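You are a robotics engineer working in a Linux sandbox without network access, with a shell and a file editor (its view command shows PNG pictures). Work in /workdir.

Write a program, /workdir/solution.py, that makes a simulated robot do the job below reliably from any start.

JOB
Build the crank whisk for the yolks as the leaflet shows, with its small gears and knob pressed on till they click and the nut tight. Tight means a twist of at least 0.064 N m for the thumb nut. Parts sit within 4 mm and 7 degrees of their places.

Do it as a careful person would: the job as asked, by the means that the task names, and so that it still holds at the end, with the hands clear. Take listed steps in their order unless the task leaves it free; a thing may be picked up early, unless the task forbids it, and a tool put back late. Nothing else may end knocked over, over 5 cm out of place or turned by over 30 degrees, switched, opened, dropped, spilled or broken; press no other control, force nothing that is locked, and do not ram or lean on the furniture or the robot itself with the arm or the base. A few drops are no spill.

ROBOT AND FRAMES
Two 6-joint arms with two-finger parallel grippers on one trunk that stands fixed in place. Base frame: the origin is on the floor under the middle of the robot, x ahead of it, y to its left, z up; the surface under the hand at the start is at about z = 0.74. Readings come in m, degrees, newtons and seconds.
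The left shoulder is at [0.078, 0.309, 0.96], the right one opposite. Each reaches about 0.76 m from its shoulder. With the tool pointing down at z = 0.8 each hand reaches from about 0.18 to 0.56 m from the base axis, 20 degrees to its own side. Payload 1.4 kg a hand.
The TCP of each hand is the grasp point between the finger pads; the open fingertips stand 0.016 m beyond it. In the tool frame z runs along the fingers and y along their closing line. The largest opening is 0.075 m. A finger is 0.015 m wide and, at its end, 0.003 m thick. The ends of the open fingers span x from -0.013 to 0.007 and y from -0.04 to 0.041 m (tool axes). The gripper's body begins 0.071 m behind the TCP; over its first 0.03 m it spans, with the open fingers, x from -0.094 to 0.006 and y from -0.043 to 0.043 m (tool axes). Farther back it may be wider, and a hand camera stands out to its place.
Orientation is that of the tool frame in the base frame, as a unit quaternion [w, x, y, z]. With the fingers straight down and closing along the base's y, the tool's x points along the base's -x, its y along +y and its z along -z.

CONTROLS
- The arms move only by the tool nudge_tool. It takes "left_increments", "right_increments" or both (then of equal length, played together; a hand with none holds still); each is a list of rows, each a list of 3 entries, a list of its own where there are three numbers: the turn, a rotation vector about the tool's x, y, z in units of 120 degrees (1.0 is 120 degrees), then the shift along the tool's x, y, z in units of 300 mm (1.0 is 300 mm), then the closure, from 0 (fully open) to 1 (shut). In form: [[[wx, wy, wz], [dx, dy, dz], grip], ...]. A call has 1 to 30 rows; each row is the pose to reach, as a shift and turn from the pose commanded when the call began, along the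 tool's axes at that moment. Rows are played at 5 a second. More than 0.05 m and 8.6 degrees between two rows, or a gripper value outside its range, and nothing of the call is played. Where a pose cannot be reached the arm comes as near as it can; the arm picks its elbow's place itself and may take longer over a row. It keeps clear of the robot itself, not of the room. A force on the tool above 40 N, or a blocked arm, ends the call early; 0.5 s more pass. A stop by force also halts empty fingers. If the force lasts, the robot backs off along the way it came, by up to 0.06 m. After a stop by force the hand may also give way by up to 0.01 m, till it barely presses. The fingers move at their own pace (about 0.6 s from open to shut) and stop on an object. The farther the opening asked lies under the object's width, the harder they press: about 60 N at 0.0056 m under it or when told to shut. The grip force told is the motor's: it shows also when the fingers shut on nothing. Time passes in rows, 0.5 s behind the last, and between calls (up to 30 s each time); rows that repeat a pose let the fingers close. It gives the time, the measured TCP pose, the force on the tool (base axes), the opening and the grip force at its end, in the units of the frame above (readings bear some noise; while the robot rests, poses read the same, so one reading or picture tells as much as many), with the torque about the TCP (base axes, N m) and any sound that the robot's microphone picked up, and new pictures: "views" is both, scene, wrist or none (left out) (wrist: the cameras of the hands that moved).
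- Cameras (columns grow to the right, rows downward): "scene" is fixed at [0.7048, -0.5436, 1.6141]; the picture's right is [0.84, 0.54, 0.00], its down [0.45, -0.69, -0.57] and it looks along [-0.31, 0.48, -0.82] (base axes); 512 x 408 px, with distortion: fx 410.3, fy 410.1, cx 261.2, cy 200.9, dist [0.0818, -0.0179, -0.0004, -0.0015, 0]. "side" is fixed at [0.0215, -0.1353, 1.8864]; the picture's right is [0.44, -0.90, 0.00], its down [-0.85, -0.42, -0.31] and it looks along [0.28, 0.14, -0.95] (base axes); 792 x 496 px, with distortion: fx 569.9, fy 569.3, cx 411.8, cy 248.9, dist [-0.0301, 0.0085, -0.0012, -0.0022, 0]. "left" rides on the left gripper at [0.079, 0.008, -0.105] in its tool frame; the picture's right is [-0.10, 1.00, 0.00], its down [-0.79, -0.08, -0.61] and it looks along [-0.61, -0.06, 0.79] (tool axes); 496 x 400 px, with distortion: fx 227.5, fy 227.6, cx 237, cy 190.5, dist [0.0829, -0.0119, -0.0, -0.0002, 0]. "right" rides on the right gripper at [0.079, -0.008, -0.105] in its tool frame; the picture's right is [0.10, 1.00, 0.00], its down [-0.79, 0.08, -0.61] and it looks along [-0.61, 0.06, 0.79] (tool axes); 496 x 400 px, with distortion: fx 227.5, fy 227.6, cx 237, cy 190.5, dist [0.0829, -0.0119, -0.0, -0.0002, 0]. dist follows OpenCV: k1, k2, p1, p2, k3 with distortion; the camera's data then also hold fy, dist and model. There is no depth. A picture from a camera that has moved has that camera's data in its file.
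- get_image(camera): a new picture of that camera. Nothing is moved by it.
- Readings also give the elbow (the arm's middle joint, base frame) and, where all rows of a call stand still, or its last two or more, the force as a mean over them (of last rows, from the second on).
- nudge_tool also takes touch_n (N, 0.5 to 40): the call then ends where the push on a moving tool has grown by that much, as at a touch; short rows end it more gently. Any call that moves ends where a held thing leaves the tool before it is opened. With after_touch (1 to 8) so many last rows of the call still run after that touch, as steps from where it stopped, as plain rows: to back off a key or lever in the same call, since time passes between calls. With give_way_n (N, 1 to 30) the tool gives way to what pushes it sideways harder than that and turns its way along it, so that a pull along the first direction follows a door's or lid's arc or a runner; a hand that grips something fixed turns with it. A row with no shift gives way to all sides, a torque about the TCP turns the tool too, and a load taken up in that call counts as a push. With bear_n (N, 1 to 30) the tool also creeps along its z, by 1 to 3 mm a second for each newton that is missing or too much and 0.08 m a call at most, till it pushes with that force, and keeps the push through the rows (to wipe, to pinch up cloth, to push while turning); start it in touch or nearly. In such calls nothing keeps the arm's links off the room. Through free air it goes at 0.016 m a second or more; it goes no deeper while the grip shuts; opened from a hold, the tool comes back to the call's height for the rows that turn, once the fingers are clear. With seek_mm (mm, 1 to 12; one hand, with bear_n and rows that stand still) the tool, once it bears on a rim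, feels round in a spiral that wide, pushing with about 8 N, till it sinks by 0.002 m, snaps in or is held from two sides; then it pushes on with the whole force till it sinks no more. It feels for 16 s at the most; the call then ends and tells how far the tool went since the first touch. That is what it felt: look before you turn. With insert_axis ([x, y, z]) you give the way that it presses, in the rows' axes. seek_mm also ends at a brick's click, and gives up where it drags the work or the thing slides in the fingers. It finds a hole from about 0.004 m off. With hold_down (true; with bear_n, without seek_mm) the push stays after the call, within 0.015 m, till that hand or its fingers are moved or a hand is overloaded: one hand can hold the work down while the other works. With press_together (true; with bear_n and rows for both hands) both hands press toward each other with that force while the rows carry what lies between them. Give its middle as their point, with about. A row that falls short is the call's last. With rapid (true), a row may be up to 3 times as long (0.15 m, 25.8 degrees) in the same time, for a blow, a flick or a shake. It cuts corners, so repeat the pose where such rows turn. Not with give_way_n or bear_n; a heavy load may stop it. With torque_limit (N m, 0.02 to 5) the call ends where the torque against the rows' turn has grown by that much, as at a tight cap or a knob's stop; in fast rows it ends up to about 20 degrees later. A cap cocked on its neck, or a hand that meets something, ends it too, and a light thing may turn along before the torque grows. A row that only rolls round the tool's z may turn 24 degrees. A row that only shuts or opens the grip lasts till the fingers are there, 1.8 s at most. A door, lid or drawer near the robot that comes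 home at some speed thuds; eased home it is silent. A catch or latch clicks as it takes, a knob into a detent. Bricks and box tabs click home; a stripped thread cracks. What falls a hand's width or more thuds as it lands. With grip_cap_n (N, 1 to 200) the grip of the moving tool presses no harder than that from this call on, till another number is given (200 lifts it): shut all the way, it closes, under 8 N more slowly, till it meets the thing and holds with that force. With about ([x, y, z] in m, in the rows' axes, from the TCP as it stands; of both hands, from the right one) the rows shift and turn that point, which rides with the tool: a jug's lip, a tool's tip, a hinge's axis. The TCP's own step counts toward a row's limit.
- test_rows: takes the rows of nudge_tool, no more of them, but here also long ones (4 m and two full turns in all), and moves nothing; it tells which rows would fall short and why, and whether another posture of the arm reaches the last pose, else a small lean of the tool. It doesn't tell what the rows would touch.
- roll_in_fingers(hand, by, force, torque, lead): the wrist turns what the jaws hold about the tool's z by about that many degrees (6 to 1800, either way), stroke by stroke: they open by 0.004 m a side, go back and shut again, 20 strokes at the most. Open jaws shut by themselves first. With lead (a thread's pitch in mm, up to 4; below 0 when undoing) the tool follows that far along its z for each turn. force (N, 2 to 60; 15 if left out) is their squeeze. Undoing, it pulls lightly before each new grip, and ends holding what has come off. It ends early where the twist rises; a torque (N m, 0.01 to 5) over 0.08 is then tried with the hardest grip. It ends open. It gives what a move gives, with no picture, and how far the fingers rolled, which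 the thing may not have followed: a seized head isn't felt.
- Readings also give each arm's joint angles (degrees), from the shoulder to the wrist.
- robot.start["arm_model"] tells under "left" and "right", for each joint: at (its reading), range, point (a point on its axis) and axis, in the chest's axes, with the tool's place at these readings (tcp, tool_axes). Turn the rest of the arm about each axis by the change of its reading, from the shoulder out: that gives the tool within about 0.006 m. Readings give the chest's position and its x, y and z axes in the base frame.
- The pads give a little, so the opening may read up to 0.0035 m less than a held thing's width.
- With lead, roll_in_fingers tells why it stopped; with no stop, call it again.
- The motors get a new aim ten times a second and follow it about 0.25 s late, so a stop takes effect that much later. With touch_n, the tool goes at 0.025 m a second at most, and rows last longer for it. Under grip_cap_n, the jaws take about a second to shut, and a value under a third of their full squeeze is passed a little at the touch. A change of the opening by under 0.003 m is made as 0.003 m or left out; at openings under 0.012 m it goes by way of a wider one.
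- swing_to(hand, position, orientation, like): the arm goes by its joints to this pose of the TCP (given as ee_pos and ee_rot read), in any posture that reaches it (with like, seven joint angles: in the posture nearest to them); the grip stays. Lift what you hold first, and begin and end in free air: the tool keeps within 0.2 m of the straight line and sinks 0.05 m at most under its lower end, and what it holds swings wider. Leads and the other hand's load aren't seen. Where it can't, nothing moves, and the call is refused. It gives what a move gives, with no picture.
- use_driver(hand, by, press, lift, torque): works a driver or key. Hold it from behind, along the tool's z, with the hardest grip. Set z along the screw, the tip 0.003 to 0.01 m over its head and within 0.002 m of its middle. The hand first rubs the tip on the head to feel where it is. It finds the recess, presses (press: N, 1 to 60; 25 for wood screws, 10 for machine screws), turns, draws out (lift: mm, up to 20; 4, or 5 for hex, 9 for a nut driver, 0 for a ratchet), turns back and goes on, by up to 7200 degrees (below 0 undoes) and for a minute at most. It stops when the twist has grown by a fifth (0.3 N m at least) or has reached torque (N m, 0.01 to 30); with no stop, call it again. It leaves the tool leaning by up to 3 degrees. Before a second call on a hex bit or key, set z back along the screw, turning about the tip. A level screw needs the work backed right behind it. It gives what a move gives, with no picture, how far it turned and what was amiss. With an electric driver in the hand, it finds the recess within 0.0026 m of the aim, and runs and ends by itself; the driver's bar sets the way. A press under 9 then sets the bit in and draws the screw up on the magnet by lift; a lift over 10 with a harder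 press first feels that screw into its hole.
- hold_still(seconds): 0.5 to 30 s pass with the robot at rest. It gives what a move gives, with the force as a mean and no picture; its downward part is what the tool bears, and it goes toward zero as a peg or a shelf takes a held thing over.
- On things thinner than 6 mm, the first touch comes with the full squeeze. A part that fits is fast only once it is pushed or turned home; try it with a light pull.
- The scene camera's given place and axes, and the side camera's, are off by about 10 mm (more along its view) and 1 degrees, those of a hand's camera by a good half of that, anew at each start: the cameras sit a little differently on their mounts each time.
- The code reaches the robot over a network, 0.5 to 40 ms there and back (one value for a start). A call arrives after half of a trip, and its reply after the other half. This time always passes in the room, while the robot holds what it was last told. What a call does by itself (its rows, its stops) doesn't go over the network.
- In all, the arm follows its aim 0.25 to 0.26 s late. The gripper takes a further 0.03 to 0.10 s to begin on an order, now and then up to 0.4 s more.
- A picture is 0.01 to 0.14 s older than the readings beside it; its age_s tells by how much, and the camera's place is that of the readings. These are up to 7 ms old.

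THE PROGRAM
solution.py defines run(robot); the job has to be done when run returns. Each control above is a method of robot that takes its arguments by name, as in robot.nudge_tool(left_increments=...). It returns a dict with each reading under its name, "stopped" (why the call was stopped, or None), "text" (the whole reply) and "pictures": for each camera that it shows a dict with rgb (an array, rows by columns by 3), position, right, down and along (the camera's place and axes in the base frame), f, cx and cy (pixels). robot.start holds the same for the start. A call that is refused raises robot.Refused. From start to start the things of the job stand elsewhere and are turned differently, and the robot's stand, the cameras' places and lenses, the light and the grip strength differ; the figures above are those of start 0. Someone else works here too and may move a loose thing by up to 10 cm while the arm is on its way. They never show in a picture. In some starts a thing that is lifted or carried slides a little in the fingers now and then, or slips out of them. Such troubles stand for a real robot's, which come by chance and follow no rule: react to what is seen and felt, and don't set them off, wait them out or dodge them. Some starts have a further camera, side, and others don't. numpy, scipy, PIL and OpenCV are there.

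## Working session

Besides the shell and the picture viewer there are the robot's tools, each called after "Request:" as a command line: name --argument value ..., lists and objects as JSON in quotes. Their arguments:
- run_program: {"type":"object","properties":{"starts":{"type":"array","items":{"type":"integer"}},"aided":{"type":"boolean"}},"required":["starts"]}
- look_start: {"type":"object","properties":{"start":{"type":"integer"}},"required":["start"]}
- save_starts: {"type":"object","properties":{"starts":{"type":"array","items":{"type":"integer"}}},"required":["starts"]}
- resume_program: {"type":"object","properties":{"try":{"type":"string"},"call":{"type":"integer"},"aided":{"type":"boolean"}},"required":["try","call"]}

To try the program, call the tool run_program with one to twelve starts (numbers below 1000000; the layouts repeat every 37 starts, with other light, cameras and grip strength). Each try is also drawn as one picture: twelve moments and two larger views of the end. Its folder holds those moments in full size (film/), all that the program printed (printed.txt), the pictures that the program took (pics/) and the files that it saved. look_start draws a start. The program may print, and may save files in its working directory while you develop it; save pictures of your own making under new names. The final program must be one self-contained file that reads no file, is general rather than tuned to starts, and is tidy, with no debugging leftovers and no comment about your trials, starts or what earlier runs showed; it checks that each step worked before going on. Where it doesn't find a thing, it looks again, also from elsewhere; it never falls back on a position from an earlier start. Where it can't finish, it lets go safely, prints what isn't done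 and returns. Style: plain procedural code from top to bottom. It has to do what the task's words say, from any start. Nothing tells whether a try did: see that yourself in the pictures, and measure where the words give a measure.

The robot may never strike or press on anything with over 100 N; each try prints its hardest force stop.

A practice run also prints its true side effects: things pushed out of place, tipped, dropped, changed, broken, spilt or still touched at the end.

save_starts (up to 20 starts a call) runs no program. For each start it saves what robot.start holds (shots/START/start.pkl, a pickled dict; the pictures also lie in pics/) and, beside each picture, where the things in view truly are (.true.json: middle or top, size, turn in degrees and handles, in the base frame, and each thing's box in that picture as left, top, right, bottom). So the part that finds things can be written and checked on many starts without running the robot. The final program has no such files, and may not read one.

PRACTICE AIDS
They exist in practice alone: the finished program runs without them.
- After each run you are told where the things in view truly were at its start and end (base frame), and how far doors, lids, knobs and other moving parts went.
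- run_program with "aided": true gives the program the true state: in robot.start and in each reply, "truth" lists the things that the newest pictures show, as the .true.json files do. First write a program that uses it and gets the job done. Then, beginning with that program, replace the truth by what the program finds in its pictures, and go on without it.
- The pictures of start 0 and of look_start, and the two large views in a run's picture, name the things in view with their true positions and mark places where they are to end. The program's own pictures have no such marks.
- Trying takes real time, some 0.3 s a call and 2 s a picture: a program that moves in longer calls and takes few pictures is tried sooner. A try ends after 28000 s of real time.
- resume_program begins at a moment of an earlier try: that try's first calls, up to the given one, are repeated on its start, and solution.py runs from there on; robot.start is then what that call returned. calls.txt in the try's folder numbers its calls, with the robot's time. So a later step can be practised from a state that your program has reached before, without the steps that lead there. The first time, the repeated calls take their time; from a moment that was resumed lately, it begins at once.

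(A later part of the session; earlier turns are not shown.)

```bash
cd /workdir && cat src/a_arm.py src/e_space.py
```

```text
import numpy as np
import cv2
from scipy.ndimage import gaussian_filter1d
from scipy.sparse import csr_matrix
from scipy.sparse.csgraph import dijkstra
from scipy.spatial import cKDTree
from scipy.spatial.transform import Rotation

TABLE = 0.74
SIDE = {"left": 1.0, "right": -1.0}
OTHER = {"left": "right", "right": "left"}
UP = np.array([0.0, 0.0, 1.0])
DOWN = np.diag([-1.0, 1.0, -1.0])

# The arm with its upper arm upright and the tool pointing down.
JOINT_AXES = np.array([[0, 0, 1], [0, 1, 0], [0, 1, 0], [0, 1, 0], [1, 0, 0], [0, 0, 1]], float)
JOINT_POINTS = np.array([[0.06, 0, 0.96], [0.08, 0, 0.96], [0.08, 0, 1.224],
                         [0.325, 0, 1.284], [0.325, 0, 1.21], [0.325, 0, 1.21]])
TCP_HOME = np.array([0.281, 0, 1.0437])
JOINT_LOW = np.radians([-140, -80, -68, -172, -80, -114])
JOINT_HIGH = np.radians([140, 110, 78, -10, 80, 114])
LINK_MASSES = np.array([0, 1.5, 1.0, 0.45, 0.4, 0.7])
LINK_CENTRES = np.array([[0.06, 0, 0.94], [0.08, 0, 1.09], [0.2, 0, 1.27],
                         [0.36, 0, 1.25], [0.325, 0, 1.2], [0.325, 0, 1.12]])
FRICTION = np.radians([0.07, 0.35, 0.12, 0.13, 0.13, 0.13])
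STIFFNESS = np.array([80, 80, 80, 10, 10, 10])
PLAY = np.radians([0.115, 0, 0, 0, 0, 0.035])
WRIST_PLAY = np.radians([0, 0, 0, 0.125, 0.1, 0])

# What separates the true arm from its readings: base shift and turn, joint offsets,
# camera shift and turn, sag per newton metre of joints 2 to 5, and a factor on the play.
ERROR_MEAN = np.r_[0, 0, 0, np.radians([0, -1, 0]), np.radians([0, 0.3, 0.3, 0, 0, 0]), np.zeros(6),
                   np.radians([0.037, 0.03, 0.33, 0.35]), 1.0]
ERROR_SPREAD = np.r_[0.012, 0.012, 0.003, np.radians([0.5, 0.5, 0.5]), np.radians([0.5, 0.5, 0.5, 3, 2, 1.5]),
                     0.006, 0.006, 0.006, np.radians([0.8, 0.8, 0.8]),
                     np.radians([0.008, 0.02, 0.08, 0.1]), 0.15]

WORLD = {}
ARMS = {}


class Trouble(Exception):
    """A step did not go as planned."""


class Lost(Trouble):
    """The whisk does not show in its place."""


def unit(v):
    return np.asarray(v, float) / np.linalg.norm(v, axis=-1, keepdims=True)


def turn(v):
    """Rotation matrices of rotation vectors."""
    return Rotation.from_rotvec(v).as_matrix()


def turn_vector(R):
    return Rotation.from_matrix(R).as_rotvec()


def frame(R=np.eye(3), p=(0, 0, 0)):
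    R = np.asarray(R)
    M = np.zeros(R.shape[:-2] + (4, 4))
    M[..., :3, :3], M[..., :3, 3], M[..., 3, 3] = R, p, 1
    return M


def inverse(M):
    R = np.swapaxes(M[..., :3, :3], -1, -2)
    return frame(R, -(R @ M[..., :3, 3:])[..., 0])


def place(M, points):
    return np.asarray(points) @ M[:3, :3].T + M[:3, 3]


def shifted(M, d):
    return frame(M[..., :3, :3], M[..., :3, 3] + d)


def yaw_turn(degrees):
    return turn(UP * np.radians(degrees))


def heading(v):
    return np.degrees(np.arctan2(v[1], v[0]))


def wrap(degrees):
    return (degrees + 180) % 360 - 180


def angle_between(a, b):
    return np.degrees(np.arccos(np.clip(unit(a) @ unit(b), -1, 1)))


def tool_turn(yaw, pitch=0.0, roll=0.0):
    """Tool pointing down, leaning by pitch toward the heading yaw, with its camera behind it."""
    return Rotation.from_euler("ZYX", [yaw, -pitch, roll], degrees=True).as_matrix() @ DOWN


def between(A, B, share):
    w = turn_vector(A[:3, :3].T @ B[:3, :3])
    return frame(A[:3, :3] @ turn(w * share), A[:3, 3] + (B[:3, 3] - A[:3, 3]) * share)


def nudged(M, twist):
    """Poses shifted by the first half of a twist and turned in place by its second half."""
    return frame(turn(twist[..., 3:]) @ M[..., :3, :3], M[..., :3, 3] + twist[..., :3])


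def twist_between(A, B):
    return np.concatenate([B[..., :3, 3] - A[..., :3, 3],
                           turn_vector(B[..., :3, :3] @ np.swapaxes(A[..., :3, :3], -1, -2))], -1)


def shoulder(hand):
    return np.array([0.06, 0.3 * SIDE[hand], 0.96])


def link_frames(hand, q):
    q = np.asarray(q)
    M, links = frame(p=(0, 0.3 * SIDE[hand], 0)), []
    for j in range(6):
        R = turn(q[..., j, None] * JOINT_AXES[j])
        M = M @ frame(R, JOINT_POINTS[j] - R @ JOINT_POINTS[j])
        links.append(M)
    return links


def forward(hand, q):
    return link_frames(hand, q)[-1] @ frame(DOWN, TCP_HOME)


def backward(hand, M):
    """Joint angles for a read pose; beyond reach, the elbow's angle runs past its limit."""
    R = M[..., :3, :3]
    W = M[..., :3, 3] - 0.1663 * R[..., 2] - 0.044 * R[..., 0] - shoulder(hand)
    q1 = np.arctan2(W[..., 1], W[..., 0])
    Q = turn(-q1[..., None] * UP) @ R @ DOWN
    lean = np.arctan2(Q[..., 0, 2], Q[..., 2, 2])
    q5 = -np.arcsin(np.clip(Q[..., 1, 2], -1, 1))
    q6 = np.arctan2(Q[..., 1, 0], Q[..., 1, 1])
    r = np.hypot(W[..., 0], W[..., 1]) - 0.02 + 0.074 * np.sin(lean)
    z = W[..., 2] + 0.074 * np.cos(lean)
    a, b, d = 0.264, np.hypot(0.245, 0.06), np.hypot(r, z)
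    q2 = np.arctan2(r, z) - np.arccos(np.clip((a * a + d * d - b * b) / (2 * a * d), -1, 1))
    q3 = np.pi / 2 + np.arctan2(0.06, 0.245) - np.arccos(np.clip((a * a + b * b - d * d) / (2 * a * b), -1, 1))
    return np.stack([q1, q2, q3, lean - q2 - q3, q5, q6], -1)


def gravity_torques(hand, q):
    links = link_frames(hand, q)
    moment, mass, torques = 0.0, 0.0, []
    for j in range(5, -1, -1):
        R, p = links[j][..., :3, :3], links[j][..., :3, 3]
        moment = moment + LINK_MASSES[j] * (R @ LINK_CENTRES[j] + p)
        mass += LINK_MASSES[j]
        lever = moment - mass * (R @ JOINT_POINTS[j] + p)
        torques.append((np.cross(lever, -9.81 * UP) * (R @ JOINT_AXES[j])).sum(-1))
    return np.stack(torques[::-1], -1)


def true_tool(hand, q, play=0.0, errors=None):
    """Where the tool truly is when the motors read q."""
    e = ARMS[hand]["errors"] if errors is None else errors
    torques = gravity_torques(hand, q)
    q = q + e[6:12] + np.r_[0, e[18:22], 0] * torques + WRIST_PLAY * np.tanh(torques / 0.05) + e[22] * play
    R = turn(e[3:6])
    return frame(R, shoulder(hand) - R @ shoulder(hand) + e[:3]) @ forward(hand, q)


def camera_mount(hand, errors=None):
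    e = np.zeros(23) if errors is None else errors
    R = Rotation.from_euler("ZYZ", [-174.4 * SIDE[hand], 37.727, -90.035], degrees=True).as_matrix()
    return frame(R, (0.0792, 0.0077 * SIDE[hand], -0.10477)) @ frame(turn(e[15:18]), e[12:15])


def joints_for(hand, M, play=0.0):
    """The motor angles that truly bring the tool to M (one pose or a stack of them)."""
    aim = M
    for _ in range(3):
        q = backward(hand, aim)
        aim = forward(hand, q) @ inverse(true_tool(hand, q, play)) @ M
    return backward(hand, aim)


def tool(hand):
    arm = ARMS[hand]
    return true_tool(hand, arm["q"], arm["play"])


def camera_frame(picture):
    u, _, v = np.linalg.svd(np.array([picture["right"], picture["down"], picture["along"]]).T)
    return frame(u @ v, picture["position"])


def read_joints(hand, reply):
    picture = reply["pictures"].get(hand)
    if picture is not None:
        return backward(hand, camera_frame(picture) @ inverse(camera_mount(hand)))
    w, x, y, z = reply[hand + "_ee_rot"]
    return backward(hand, frame(Rotation.from_quat([x, y, z, w]).as_matrix(), reply[hand + "_ee_pos"]))


def listen(reply):
    if "snap" in reply["text"] or "click" in reply["text"]:
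        WORLD["clicked"] = True


def take_readings(reply, hand, via=()):
    """Note a reply for the hand that moved; via are the joint angles that it passed."""
    arm = ARMS[hand]
    q = read_joints(hand, reply)
    way = [arm["q"]] + [v + (q - via[-1]) for v in via[:-1]] + [q]
    for a, b in zip(way, way[1:]):
        arm["play"] = np.clip(arm["play"] - (b - a), -PLAY, PLAY)
    arm.update(q=q, gap=reply[hand + "_finger_gap"], squeeze=reply[hand + "_finger_force"],
               twist=reply[hand + "_wrist_torque"][2])
    WORLD["reply"] = reply
    listen(reply)


def begin(robot):
    WORLD.update(robot=robot, reply=robot.start, things=[], doubted=[], floor=TABLE, random=np.random.default_rng(0))
    for hand in SIDE:
        q = read_joints(hand, robot.start)
        ARMS[hand] = dict(q=q, aim=q.copy(), play=np.zeros(6), sag=np.zeros(6), errors=ERROR_MEAN.copy(),
                          grip=0.0, held=None)
        take_readings(robot.start, hand)


def grip_for(gap):
    return float(np.clip(1 - gap / 0.075, 0, 1))


def play_rows(hand, aims, grips, **options):
    """Send motor aims as the rows of one call."""
    arm = ARMS[hand]
    steps = inverse(forward(hand, arm["aim"])) @ forward(hand, np.array(aims))
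    rows = [[(np.degrees(turn_vector(D[:3, :3])) / 120).tolist(), (D[:3, 3] / 0.3).tolist(), float(g)]
            for D, g in zip(steps, grips)]
    reply = WORLD["robot"].nudge_tool(**{hand + "_increments": rows}, **options)
    take_readings(reply, hand, [] if reply["stopped"] else list(aims))
    arm["aim"], arm["grip"] = np.array(aims[-1]), float(grips[-1])
    if reply["stopped"] or "out of reach" in reply["text"]:
        arm["aim"] = arm["q"].copy()
    return reply


def jacobian(hand, q, point):
    """How each joint shifts a point of the tool and turns the tool, as columns."""
    links = link_frames(hand, q)
    axes = np.array([M[:3, :3] @ axis for M, axis in zip(links, JOINT_AXES)])
    pivots = np.array([place(M, p) for M, p in zip(links, JOINT_POINTS)])
    return np.c_[np.cross(axes, point - pivots), axes].T


def load_lead(hand, q):
    """How far the motors must aim beyond a posture to bear what the hand holds."""
    arm = ARMS[hand]
    if arm["held"] is None:
        return np.zeros(6)
    kind = arm["held"]["kind"]
    middle = spot_of(kind, forward(hand, q) @ arm["hold"])
    return 9.81 * HANDLING[kind]["mass"] * jacobian(hand, q, middle)[2] / STIFFNESS


def row_count(hand, a, b, speed):
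    """Rows needed between two postures at a speed in metres per row."""
    poses = forward(hand, np.linspace(a, b, 21))
    steps = twist_between(poses[:-1], poses[1:])
    shift, angle = np.linalg.norm(steps[:, :3], axis=1).max(), np.degrees(np.linalg.norm(steps[:, 3:], axis=1).max())
    return int(np.ceil(max(1, 20 * shift / speed, 20 * angle / min(7.0, 400 * speed))))


def drive(hand, way, extra=0.0, free=True, grip=None, rest=1, **options):
    """Pass joint angles row by row, leading each joint by its friction, its play and its sag.

    extra is added to the aims, to push. After a move in free air the sag is reckoned anew.
    """
    arm = ARMS[hand]
    play, last, aims = arm["play"], arm["q"], []
    lead = np.clip(arm["aim"] - arm["q"] - arm["sag"] - load_lead(hand, last), -FRICTION, FRICTION)
    for row in way:
        change = row - play - last
        moving = np.abs(change) > np.radians(0.02)
        play = np.where(moving, -PLAY * np.sign(change), play)
        lead = np.where(moving, FRICTION * np.sign(change), lead)
        last = np.where(moving, row - play, last)
        aims.append(last + lead + arm["sag"] + load_lead(hand, last))
    aims = list(np.array(aims) + extra)
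    aims += [aims[-1]] * rest
    for part in np.array_split(aims, (len(aims) + 23) // 24):
        reply = play_rows(hand, part, [arm["grip"] if grip is None else grip] * len(part), **options)
        if reply["stopped"] or "out of reach" in reply["text"]:
            return reply
    if free and arm["held"] is not None: weigh(hand, last)  #dev
    if free:
        arm["sag"] = arm["sag"] + 0.5 * (last - arm["q"])
    return reply


def swing(hand, postures, speed=0.035, **options):
    """Go by the joints through postures, easing into the last one."""
    way = [ARMS[hand]["q"]]
    for q in np.reshape(postures, (-1, 6)):
        way += list(np.linspace(way[-1], q, row_count(hand, way[-1], q, speed) + 1)[1:])
    ease = [way[-1] + (way[-2] - way[-1]) * share for share in (0.4, 0.1, 0)]
    return drive(hand, way[1:-1] + ease, **options)


def move(hand, goal, speed=0.012, **options):
    """Go in a straight line to a true tool pose, easing in."""
    here = tool(hand)
    count = row_count(hand, ARMS[hand]["q"], joints_for(hand, goal), speed)
    shares = np.r_[1:count, count - 0.4, count - 0.1, count] / count
    return drive(hand, joints_for(hand, np.array([between(here, goal, s) for s in shares])), **options)


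def set_grip(hand, grip, cap=None, **options):
    if cap is not None:
        options["grip_cap_n"] = cap
    return play_rows(hand, [ARMS[hand]["aim"]] * 3, [grip] * 3, **options)


def finger_balls():
    """Balls that fill a finger: x, outward from the pad, z and radius."""
    z, back, thick = FINGER_SECTIONS[::-1].T
    balls, at = [], 0.0144
    while at > -0.06:
        r = np.interp(at, z, thick) / 2
        first = np.interp(at, z, back) + min(r, 0.001)
        balls += [(x, r, at, r) for x in np.linspace(first, 0.0065 - r, 2 + int((0.0065 - r - first) / max(1.5 * r, 0.003)))]
        at -= max(1.3 * r, 0.003)
    return np.array(balls + [(-0.088, y, -0.062, 0.008) for y in (0.006, 0.018)])


FINGER_BALLS = finger_balls()
HAND_BALLS = np.array([(x, y, -78, 16) for x in (-78, -55, -32, -9) for y in (-44, -22, 0, 22, 44)]
                      + [(-44, 0, z, 35) for z in (-105, -135, -166)]
                      + [(x, 0, -122, 10) for x in (0, 15, 30, 45, 60)]
                      + [(86 + 0.79 * a, y, 0.61 * a - 114, 14) for a in (-11, 0, 11) for y in (-17, 0, 17)]) / 1000
# Balls along the links: the joint that carries each, its place in the upright arm, and its radius.
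ARM_BALLS = [(1, (0.08, 0, z), 0.05) for z in (1.03, 1.1, 1.17, 1.224)] \
    + [(2, (x, 0, 1.284), 0.045) for x in (0.08, 0.125, 0.175, 0.225, 0.275, 0.325)] \
    + [(3, (0.33, 0, 1.24), 0.048), (3, (0.389, 0, 1.214), 0.048)]
BULK_BALLS = np.array([(-6, 0, -5, 30), (-25, 0, -40, 52), (-44, 0, -75, 68), (-44, 0, -125, 42), (-44, 0, -166, 42),
                       (30, 0, -122, 28), (86, 0, -114, 36)]) / 1000
JOINT_REACH = np.array([0.4, 0.4, 0.35, 0.25, 0.2, 0.13])
PARK = np.radians([40, -20, 15, -17, 0, 40])


def mirrored(hand, q):
    side = SIDE[hand]
    return q * (side, 1, 1, 1, side, side)


def hand_balls(gap):
    fingers = [FINGER_BALLS * (1, side, 1, 1) + (0, side * gap / 2, 0, 0) for side in (-1, 1)]
    return np.concatenate(fingers + [HAND_BALLS])


def arm_balls(hand, q):
    """Centres of the links' balls for a stack of postures, and their radii."""
    links = link_frames(hand, q)
    centres = [links[j][..., :3, :3] @ at + links[j][..., :3, 3] for j, at, _ in ARM_BALLS]
    return np.stack(centres, -2), np.array([r for _, _, r in ARM_BALLS])


def bulk_balls(hand, q):
    """A few large balls round a whole arm."""
    centres, radii = arm_balls(hand, q)
    M = forward(hand, q)
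    ends = BULK_BALLS[:, :3] @ np.swapaxes(M[..., :3, :3], -1, -2) + M[..., None, :3, 3]
    return np.concatenate([centres, ends], -2), np.r_[radii, BULK_BALLS[:, 3]]


def obstacles(*but):
    """A search tree of the surfaces of all known things but these and the held ones."""
    but = [id(thing) for thing in but + tuple(arm["held"] for arm in ARMS.values())]
    things = [thing for thing in WORLD["things"] if id(thing) not in but]
    key = b"".join(thing["pose"].tobytes() for thing in things)
    trees = WORLD.setdefault("trees", {})
    if key not in trees:
        if len(trees) > 5:
            trees.clear()
        points = [place(thing["pose"], SKINS[thing["kind"]]) for thing in things]
        trees[key] = cKDTree(np.concatenate(points + [np.zeros((1, 3))]), balanced_tree=False, compact_nodes=False)
    return trees[key]


def ball_room(centres, radii, tree, most):
    """The least gap, up to most, between each set of balls and the table, the wall, its shelf and the things."""
    radii, z, wall = 1.15 * radii, centres[..., 2], WORLD["table"][2] - 0.015 - centres[..., 1]
    gaps = np.min([z - WORLD["floor"], wall, 1.32 + 0.6 * wall - z], 0) - radii
    least = np.minimum(gaps.min(-1), most)
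    for low, high in ((0.015, 0.06), (0.005, 0.015), (-1, 0.005)):
        sets, group = np.flatnonzero(least > -0.001), (radii > low) & (radii <= high)
        if group.any() and len(sets):
            gaps = tree.query(centres[sets][:, group], distance_upper_bound=radii[group].max() + most)[0] - radii[group]
            least[sets] = np.minimum(least[sets], gaps.min(-1))
    return least


def hand_room(poses, balls, tree, most=0.012):
    return ball_room(balls[:, :3] @ np.swapaxes(poses[:, :3, :3], 1, 2) + poses[:, None, :3, 3], balls[:, 3], tree, most)


def body_room(hand, q):
    """The gap between a hand and the robot's own stand and upper arm, beyond what the robot keeps free itself."""
    M, balls = forward(hand, q), np.r_[HAND_BALLS, [(-0.006, y, -0.003, 0.019) for y in (-0.025, 0.025)]]
    centres = balls[:, :3] @ np.swapaxes(M[..., :3, :3], -1, -2) + M[..., None, :3, 3]
    stand = np.linalg.norm(np.maximum(np.abs(centres - (0, 0, 0.6)) - (0.165, 0.42, 0.25), 0), axis=-1) - 0.005
    upper = np.linalg.norm(centres[..., None, :] - arm_balls(hand, q)[0][..., None, :4, :], axis=-1).min(-1) - 0.07
    base = np.linalg.norm(centres - shoulder(hand) + 0.02 * UP, axis=-1) - 0.08
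    return (np.min([stand, upper, base], 0) - balls[:, 3]).min(-1)


def arms_apart(hand, q, other=None):
    """The gap between an arm in each of some postures and the other arm."""
    a, ra = bulk_balls(hand, q)
    b, rb = bulk_balls(OTHER[hand], ARMS[OTHER[hand]]["q"] if other is None else other)
    return (np.linalg.norm(a[..., None, :] - b, axis=-1) - ra[:, None] - rb).min((-1, -2))


def posture_room(hand, q, most=0.03, other=True):
    """The free room round an arm and what it holds, in each of some postures."""
    arm, tree = ARMS[hand], obstacles()
    balls = hand_balls(arm["gap"])
    if arm["held"] is not None:
        skin = SKINS[arm["held"]["kind"]]
        skin = place(arm["hold"], skin[::max(1, len(skin) // 250)])
        balls = np.r_[balls, np.c_[skin, np.zeros(len(skin))]]
    room = np.minimum(hand_room(true_tool(hand, q), balls, tree, most), ball_room(*arm_balls(hand, q), tree, most))
    room = np.where(body_room(hand, q) > 0, room, -1)
    return np.minimum(room, arms_apart(hand, q) - 0.005) if other else room


def joint_margin(q):
    """Degrees left to the nearest joint limit."""
    return np.degrees(np.minimum(q - JOINT_LOW, JOINT_HIGH - q).min(-1))


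def rough_joints(hand, poses):
    """A quick guess at joints_for, for many poses."""
    e = ARMS[hand]["errors"]
    R = turn(e[3:6])
    return backward(hand, inverse(frame(R, shoulder(hand) - R @ shoulder(hand) + e[:3])) @ poses) - e[6:12]


def route(hand, goal):
    """Postures that lead an arm to goal with room to spare, or None."""
    start = ARMS[hand]["q"]
    ends = np.array([start, goal])
    slack, tips = posture_room(hand, ends), forward(hand, ends)[:, :3, 3]
    random = WORLD["random"]
    raised = [q + np.radians([0, -lift, back, lift - back, 0, 0]) for q in (start, goal, (start + goal) / 2)
              for lift, back in ((6, 0), (14, 0), (14, 10), (28, 10), (40, 25))]
    scattered = start + (goal - start) * random.random((40, 1)) + np.radians([0, -20, 0, 10, 0, 0] + random.normal(size=(40, 6)) * 18)
    nodes = np.clip(np.r_[raised, scattered, [mirrored(hand, PARK)]], JOINT_LOW + 0.05, JOINT_HIGH - 0.05)
    nodes = np.r_[ends, nodes[posture_room(hand, nodes) > 0.015]]
    lengths = np.linalg.norm((nodes[:, None] - nodes[None]) * JOINT_REACH, axis=-1) + 0.03
    checked = set()
    for _ in range(400):
        total, before = dijkstra(lengths, indices=0, return_predecessors=True)
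        if np.isinf(total[1]):
            return None
        path = [1]
        while path[-1]:
            path.append(before[path[-1]])
        for a, b in set(zip(path, path[1:])) - checked:
            q = np.linspace(nodes[a], nodes[b], 3 + int(lengths[a, b] / 0.015))
            away = np.linalg.norm(forward(hand, q)[:, None, :3, 3] - tips, axis=-1)
            if (posture_room(hand, q) < np.minimum(0.028, (np.minimum(slack * 0.6, slack) - 0.001 + 0.2 * away).min(1))).any():
                lengths[a, b] = lengths[b, a] = np.inf
                break
            checked.add((a, b))
        else:
            return nodes[path[-2::-1]]
    return None


def park(hand):
    """Bring an arm up and aside. False if it is there already or finds no way."""
    goal = mirrored(hand, PARK)
    return np.abs(ARMS[hand]["q"] - goal).max() > 0.1 and travel(hand, goal, False)


def travel(hand, goal, make_way=True, **options):
    """Bring an arm to a posture round all obstacles; the other arm makes way if it must. False if there is no way."""
    way = route(hand, goal) if arms_apart(hand, goal) > (0.05 if make_way else 0.01) else None
    if way is None and make_way:
        park(OTHER[hand])
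        way = route(hand, goal)
    if way is None:
        return False
    reply = swing(hand, way, **options)
    if reply["stopped"]:
        raise Trouble(f"the {hand} arm was stopped on its way: {reply['stopped']}")
    return np.abs(ARMS[hand]["q"] - goal).max() < 0.06
```

```bash
cd /workdir && cat src/g_look.py src/d_parts.py
```

```text
# Postures of the left arm, high over the table, that tell the errors of its joints apart.
SURVEY = np.radians([[49, 12, 14, -31, -39, 71], [40, 28, -13, -20, -27, 62], [32, 25, -16, -26, -1, 50],
                     [30, 23, 10, -18, 27, -53], [19, 48, -28, -23, 34, -72], [23, 38, -34, -18, 6, -79],
                     [-9, -30, 39, -30, -11, -89], [-48, 39, -22, -31, 35, -60], [-35, 44, -38, -14, -1, -66],
                     [-30, 38, -16, -19, 31, -76], [-25, 41, -20, -16, 30, -65], [-6, 32, -27, -26, 0, 11],
                     [-17, 17, 10, -21, -31, 74], [-48, 14, 6, -18, 7, 89]])


def view_postures(hand, points, near, far):
    """Random postures in which a hand's camera sees one of the points past its fingers, and the camera's poses."""
    random, count = WORLD["random"], len(points)
    wrist = np.radians(random.uniform((-15, -85, -65, -105), (15, 35, 65, 105), (count, 4)))
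    wrist[:, 0] += np.radians(heading((points - shoulder(hand)).T))
    R = Rotation.from_euler("ZYX", wrist[:, :3]).as_matrix() @ turn(wrist[:, 3:] * UP) @ DOWN
    sight = unit(random.uniform((-0.65, -0.4, 1), (-0.17, 0.4, 1), (count, 3))) * random.uniform(near, far, (count, 1))
    q = rough_joints(hand, frame(R, points - np.einsum("nij,nj->ni", R, sight + camera_mount(hand)[:3, 3])))
    q = q[joint_margin(q) > 5]
    return q, true_tool(hand, q) @ camera_mount(hand, ARMS[hand]["errors"])


def in_picture(hand, cameras, points, gap):
    """For each pose of a hand's camera, which points lie in its picture clear of the fingers."""
    view = ARMS[hand]["view"]
    own = (points - cameras[:, None, :3, 3]) @ cameras[:, :3, :3]
    return sample(clear_area(dict(view, gap=gap), 8), project(dict(lens=view["lens"], camera=np.eye(4)), own))


def placed_balls(hand, q):
    """Centres and radii of the balls that fill an arm in a posture."""
    balls = hand_balls(ARMS[hand]["gap"])
    centres, radii = arm_balls(hand, q)
    return np.r_[place(true_tool(hand, q), balls[:, :3]), centres], np.r_[balls[:, 3], radii]


def look_past(hand, farthest=1.0):
    """A picture in which what the other arm hides, up to some distance, is left out."""
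    view = look(hand)
    centres, radii = placed_balls(OTHER[hand], ARMS[OTHER[hand]]["q"])
    depths = (centres - view["camera"][:3, 3]) @ view["camera"][:3, 2]
    near = (depths > 0.03) & (np.linalg.norm(centres - view["camera"][:3, 3], axis=1) < farthest)
    sizes = 1.5 + 1.2 * view["lens"]["f"] * radii[near] / depths[near]
    for spot, size in zip(np.round(8 * project(view, centres[near])), np.round(8 * sizes)):
        cv2.circle(view["clear"], (int(spot[0]), int(spot[1])), int(size), 0, -1, shift=3)
    return view


def open_sight(eyes, points, centres, radii):
    """The share of some points that balls do not hide, for each of some eyes."""
    sight = points - eyes[:, None]
    lengths = np.linalg.norm(sight, axis=-1, keepdims=True)
    along = (sight / lengths) @ np.swapaxes(centres - eyes[:, None], 1, 2)
    aside = ((centres - eyes[:, None]) ** 2).sum(-1)[:, None] - along ** 2
    return 1 - ((aside < (1.2 * radii) ** 2) & (along > 0) & (along < lengths)).any(-1).mean(-1)


def peer(hands, points, distance, slope, unlike=None, subject=None, beside=()):
    """Bring the best placed free camera to see some points, and return its hand.

    slope is the wanted angle of the view under the level; unlike is a camera whose view this one
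    should cross; beside are postures of the other arm to keep clear of.
    """
    middle, options = (points.min(0) + points.max(0)) / 2, []
    others = obstacles(subject).data
    others = others[(np.linalg.norm(others - middle, axis=1) < distance) & (others[:, 2] > points[:, 2].min() + 0.01)]
    others = others[::max(1, len(others) // 300)]
    for hand in hands:
        q, cameras = view_postures(hand, np.tile(middle, (2500, 1)), distance, 1.7 * distance)
        sight = middle - cameras[:, :3, 3]
        length = np.linalg.norm(sight, axis=1)
        merit = distance / length / (1 + ((np.degrees(np.arcsin(-sight[:, 2] / length)) - slope) / 25) ** 2)
        merit *= in_picture(hand, cameras, points, ARMS[hand]["gap"]).mean(1) ** 3
        merit /= 1 + 0.4 * np.linalg.norm((q - ARMS[hand]["q"]) * JOINT_REACH, axis=1)
        if unlike is not None:
            merit *= 0.15 + np.cross(unit(sight * (1, 1, 0)), unit((middle - unlike[:3, 3]) * (1, 1, 0)))[:, 2] ** 2
        for other in beside:
            merit *= arms_apart(hand, q, other) > 0.015
        best = np.argsort(-merit)[:min(250, np.count_nonzero(merit))]
        best = best[posture_room(hand, q[best], other=False) > 0.015][:60]
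        centres, radii = placed_balls(OTHER[hand], beside[0]) if len(beside) else (np.zeros((0, 3)), np.zeros(0))
        shown = open_sight(cameras[best, :3, 3], points, np.r_[centres, others], np.r_[radii, np.full(len(others), 0.002)])
        options += [(-merit[k] * (0.05 + share) ** 1.5, hand, k, q[k]) for k, share in zip(best, shown)]
    for _, hand, _, q in sorted(options)[:6]:
        if travel(hand, q, make_way=not len(beside), rest=2):
            return hand
    raise Trouble("no camera can get a view")


def skin_points(kind, pose, count=40):
    return place(pose, SKINS[kind][np.linspace(0, len(SKINS[kind]) - 1, count).astype(int)])


def free_hands():
    return [hand for hand in SIDE if ARMS[hand]["held"] is None]


def close_views(thing, slope=50):
    """Two close pictures of a thing from different sides."""
    points, views = skin_points(thing["kind"], thing["pose"]), []
    distance = 0.15 + 0.45 * np.ptp(SKINS[thing["kind"]], axis=0).max()
    beside = [arm["q"] for arm in ARMS.values() if arm["held"] is not None]
    for _ in range(2):
        hand = peer(free_hands(), points, distance, slope, views[0]["camera"] if views else None, thing, beside)
        views.append(look_past(hand))
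    return views


def table_cells(step):
    """Places on the table within reach and in front of the leaflet."""
    cells = shift_grid(1.2, step, [TABLE])
    reach = np.min([np.linalg.norm((cells - shoulder(hand))[:, :2], axis=1) for hand in SIDE], 0)
    keep = on_table(cells, 0.005) & (reach < 0.73)
    for thing in WORLD["things"]:
        if thing["kind"] == "leaflet":
            own = place(inverse(thing["pose"]), cells)
            keep &= (own[:, 2] > 0) | (np.abs(own[:, 0]) > 0.21)
    return cells[keep]


def sweep(cells):
    """Pictures from above all parts that show each of some places twice."""
    WORLD["floor"] = TABLE + 0.09
    options, qualities, chosen, views = [], [], {hand: [] for hand in SIDE}, []
    for hand in free_hands():
        q, cameras = view_postures(hand, cells[WORLD["random"].integers(len(cells), size=3000)], 0.21, 0.3)
        low = np.flatnonzero(true_tool(hand, q)[:, 2, 3] > TABLE + 0.12)[:500]
        low = low[posture_room(hand, q[low], other=False) > 0.02]
        sight = cells - cameras[low, None, :3, 3]
        length = np.linalg.norm(sight, axis=-1)
        clear = in_picture(hand, cameras[low], cells + 0.01 * UP, 0.075)
        qualities += list(clear * np.minimum(0.28 / length, 1) ** 4 * (sight[..., 2] < -0.5 * length))
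        options += [(hand, posture) for posture in q[low]]
    need = np.full(len(cells), 2.0)
    for _ in range(20 if options else 0):
        gains = (np.minimum(qualities, need) * need).sum(1)
        if gains.max() < min(8, 0.15 * len(cells)):
            break
        hand, q = options[gains.argmax()]
        chosen[hand].append(q)
        need = np.maximum(need - qualities[gains.argmax()], 0)
        qualities[gains.argmax()] *= 0
    try:
        for hand, postures in chosen.items():
            while postures:
                nearest = np.linalg.norm((postures - ARMS[hand]["q"]) * JOINT_REACH, axis=1).argmin()
                if travel(hand, postures.pop(nearest), grip=0.0, rest=2):
                    views.append(look_past(hand))
    finally:
        WORLD["floor"] = TABLE
    return views


def survey():
    """Calibrate both arms on the table's grain, then find the table, the furniture and the parts."""
    views = []
    for hand in ("right", "left"):
        swing(OTHER[hand], mirrored(OTHER[hand], PARK))
        for k, q in enumerate(SURVEY):
            swing(hand, mirrored(hand, q), grip=float(k % 2), rest=2)
            views.append(look(hand))
    swing("left", PARK, grip=0.0)
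    calibrate(views)
    for hand in SIDE:
        fit_mount(hand, views)
    if calibrate(views) > 1.5:
        raise Trouble("the cameras could not be calibrated")
    for view in views:
        mount = camera_mount(view["hand"], ARMS[view["hand"]]["errors"])
        ARMS[view["hand"]]["view"] = dict(lens=view["lens"], rgb=view["rgb"], tool=np.eye(4), camera=mount)
    find_room(views)
    cells = table_cells(0.03)
    views += sweep(cells)
    misfit = calibrate(views)
    find_room(views)
    keep_survey(views, misfit)  #dev
    find_parts(views, cells.min(0)[:2] - 0.03, cells.max(0)[:2] + 0.03)


def toothed(count, root, tip, root_width, tip_width):
    corners = ((root, -root_width), (tip, -tip_width), (tip, tip_width), (root, root_width))
    return [yaw_turn(360 * k / count)[:2, :2] @ corner for k in range(count) for corner in corners]


def block(x0, x1, y0, y1, low, high):
    return prism([(x0, y0), (x1, y0), (x1, y1), (x0, y1)], low, high)


def surface(solids, spacing=0.0025):
    """Points spread over shapes, to keep clear of."""
    points = []
    for solid in solids:
        if solid["kind"] == "wire":
            points.append(along_lines(solid["path"][:-1], solid["path"][1:], spacing)[0])
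        elif solid["kind"] == "prism":
            flat = solid["outline"]
            grid = np.stack(np.meshgrid(*[np.arange(a, b, spacing) for a, b in zip(flat.min(0), flat.max(0))]), -1)
            grid = grid.reshape(-1, 2)
            grid = grid[inside([solid], np.c_[grid, np.full(len(grid), (solid["low"] + solid["high"]) / 2)])]
            rim = along_lines(flat, np.roll(flat, -1, 0), spacing)[0]
            levels = np.linspace(solid["low"], solid["high"], 2 + int((solid["high"] - solid["low"]) / spacing))
            points += [np.c_[grid, np.full(len(grid), z)] for z in levels[[0, -1]]]
            points += [np.c_[rim, np.full(len(rim), z)] for z in levels]
        else:
            profile = solid["profile"]
            for r, z in np.r_[profile, along_lines(profile, np.roll(profile, -1, 0), spacing)[0]]:
                angle = np.arange(0, 1, 1 / np.ceil(1 + 6.3 * r / spacing)) * 2 * np.pi
                points.append(solid["at"] + np.c_[r * np.cos(angle), r * np.sin(angle), z + 0 * angle])
    return np.concatenate(points)


# Sizes are in mm, from the middle of each part's foot.
SOCKETS = [(21, -16), (-21, -16)]
POST = (0, 25)
CAGE = [(3, 19.7), (14.7, 22.4), (19.1, 32.1), (18.2, 46), (10.7, 56), (3, 65.3)]
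SHAPES = {
    "bowl": [revolved([(0, 0), (61.5, 0), (62.3, 5.5), (0, 5.5)]),
             revolved([(58, 6), (69.6, 88), (67, 88), (55.3, 6)], clear=True)]
    + [revolved([(0, 5), (8.7, 5), (8.7, 25), (5.85, 25), (2.8, 22), (2.8, 7), (0, 7)], *at) for at in SOCKETS],
    "beater": [revolved([(0, 0), (1.1, 0), (2.66, 2.1), (2.66, 97.6), (0, 97.6)])]
    + [wire([yaw_turn(30 + 60 * k) @ (r, 0, z) for r, z in CAGE], 0.9) for k in range(6)],
    "lid": [revolved([(0, 0), (65.5, 0), (65.5, 8.9), (73.4, 8.9), (74.55, 20.8), (68.5, 20.8), (68.5, 15), (0, 15)]),
            revolved([(0, 14), (4.8, 14), (4.8, 69), (2.8, 69.5), (2.5, 79), (0, 79)], *POST),
            block(-126.5, -73, -10.7, 10.7, 12, 24.5)]
    + [revolved([(0, 14.9), (3.4, 14.9), (3.4, 15.05), (0, 15.05)], *at) for at in SOCKETS],
    "small gear": [prism(toothed(12, 10.14, 13.41, 1.83, 0.96), 0, 10),
                   revolved([(0, 9.99), (7.5, 9.99), (7.5, 15), (6.4, 16), (0, 16)])],
    "drive gear": [prism(toothed(33, 32.1, 35.15, 2.0, 0.8), 0, 8.8),
                   revolved([(5.1, 8.79), (10.25, 8.79), (10.25, 36.5), (8, 36.5), (8, 52), (5.1, 52)])],
    "cover": [revolved([(0, 0), (67.5, 0), (67.5, 19.4), (0, 19.4)], clear=True),
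              revolved([(11.6, 22), (17, 22), (17, 35), (11.6, 35)], *POST)],
    "crank": [revolved([(8.4, 0), (15, 0), (15, 15.8), (8.4, 15.8)]),
              prism([(12, -7.45)] + [(57.8 + 7.45 * np.sin(a), -7.45 * np.cos(a)) for a in np.linspace(0, np.pi, 7)]
                    + [(12, 7.45)], 0, 3.3),
              revolved([(0, 1), (3.83, 1), (3.83, 17.3), (1.9, 20), (0, 20)], 58.1, 0)],
    "nut": [revolved([(3.05, 0), (13.55, 0), (13.55, 3), (12.3, 3.5), (12.3, 14.9), (3.05, 14.9)])],
    "knob": [revolved([(6.1, 0), (9.4, 0), (9.55, 15.3), (12.3, 22), (12.36, 31.7), (11, 34.4), (6.7, 38.1), (0, 38.1),
                       (0, 16), (4.3, 16), (4.3, 2)])],
    "green board": [block(-135, 135, -155, 155, 0, 10)],
    "wooden board": [block(-125, 125, -145, 145, 0, 10)]
    + [revolved([(3, 9), (11, 9), (11, 26), (3, 26)], x, -102) for x in (-50, 50)],
    "leaflet": [block(-210, 210, 0, 285, -3, 0)],
}
HULLS = dict(SHAPES, **{
    "beater": [SHAPES["beater"][0], revolved([(r + 0.5, z) for r, z in CAGE])],
    "small gear": [revolved([(0, 0), (11.5, 0), (11.5, 10), (7.5, 10), (7.5, 16), (0, 16)])],
    "drive gear": [revolved([(0, 0), (33.5, 0), (33.5, 9), (0, 9)]), SHAPES["drive gear"][1]],
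})
SKINS = {kind: surface(solids, 0.006 if kind == "leaflet" else 0.0025) for kind, solids in HULLS.items()}
BOARDS = ("green board", "wooden board")

# count: how many there are; shade: redness, blueness and lightness against the table (None for steel);
# spot, size: the middle of its patch in a picture, and its blur; yaw_step: how finely its turn is searched;
# repeat: after how many degrees it looks the same; rests: the tilts at which it lies still, the usual one first;
# support: the share of its edges that pictures of it show at the least.
KINDS = {
    "bowl": dict(count=1, shade=(-0.57, -0.02, -0.28), spot=(0, 0, 5), size=40, yaw_step=6, repeat=360,
                 rests=[0], support=0.42),
    "lid": dict(count=1, shade=(-0.66, -0.01, -0.1), spot=(0, 0, 15), size=45, yaw_step=4, repeat=360,
                rests=[0], support=0.55),
    "drive gear": dict(count=1, shade=(0.85, -0.23, -0.48), spot=(0, 0, 12), size=18, yaw_step=3.6, repeat=360 / 33,
                       rests=[0, 120], support=0.3),
    "small gear": dict(count=2, shade=(0.26, -1.02, -0.6), spot=(0, 0, 8), size=6, yaw_step=10, repeat=30,
                       rests=[0, 117, 180], support=0.24),
    "nut": dict(count=1, shade=(0, 0, -0.97), spot=(0, 0, 7), size=6, yaw_step=360, repeat=360,
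                rests=[0, 92, 180], support=0.58),
    "knob": dict(count=1, shade=(0.25, -0.37, -0.15), spot=(0, 0, 21), size=6, yaw_step=360, repeat=360,
                 rests=[82, 0, 180], support=0.45),
    "cover": dict(count=1, shade=(0.04, -0.12, 0.15), spot=(0, 25, 34), size=2, yaw_step=5, repeat=360,
                  rests=[0], support=0.42),
    "beater": dict(count=2, shade=None, spot=(0, 0, 44), size=8, yaw_step=20, repeat=60,
                   rests=[105], support=0.4),
    "crank": dict(count=1, shade=None, spot=(12, 0, 8), size=8, yaw_step=8, repeat=360,
                  rests=[0], support=0.48),
}
```

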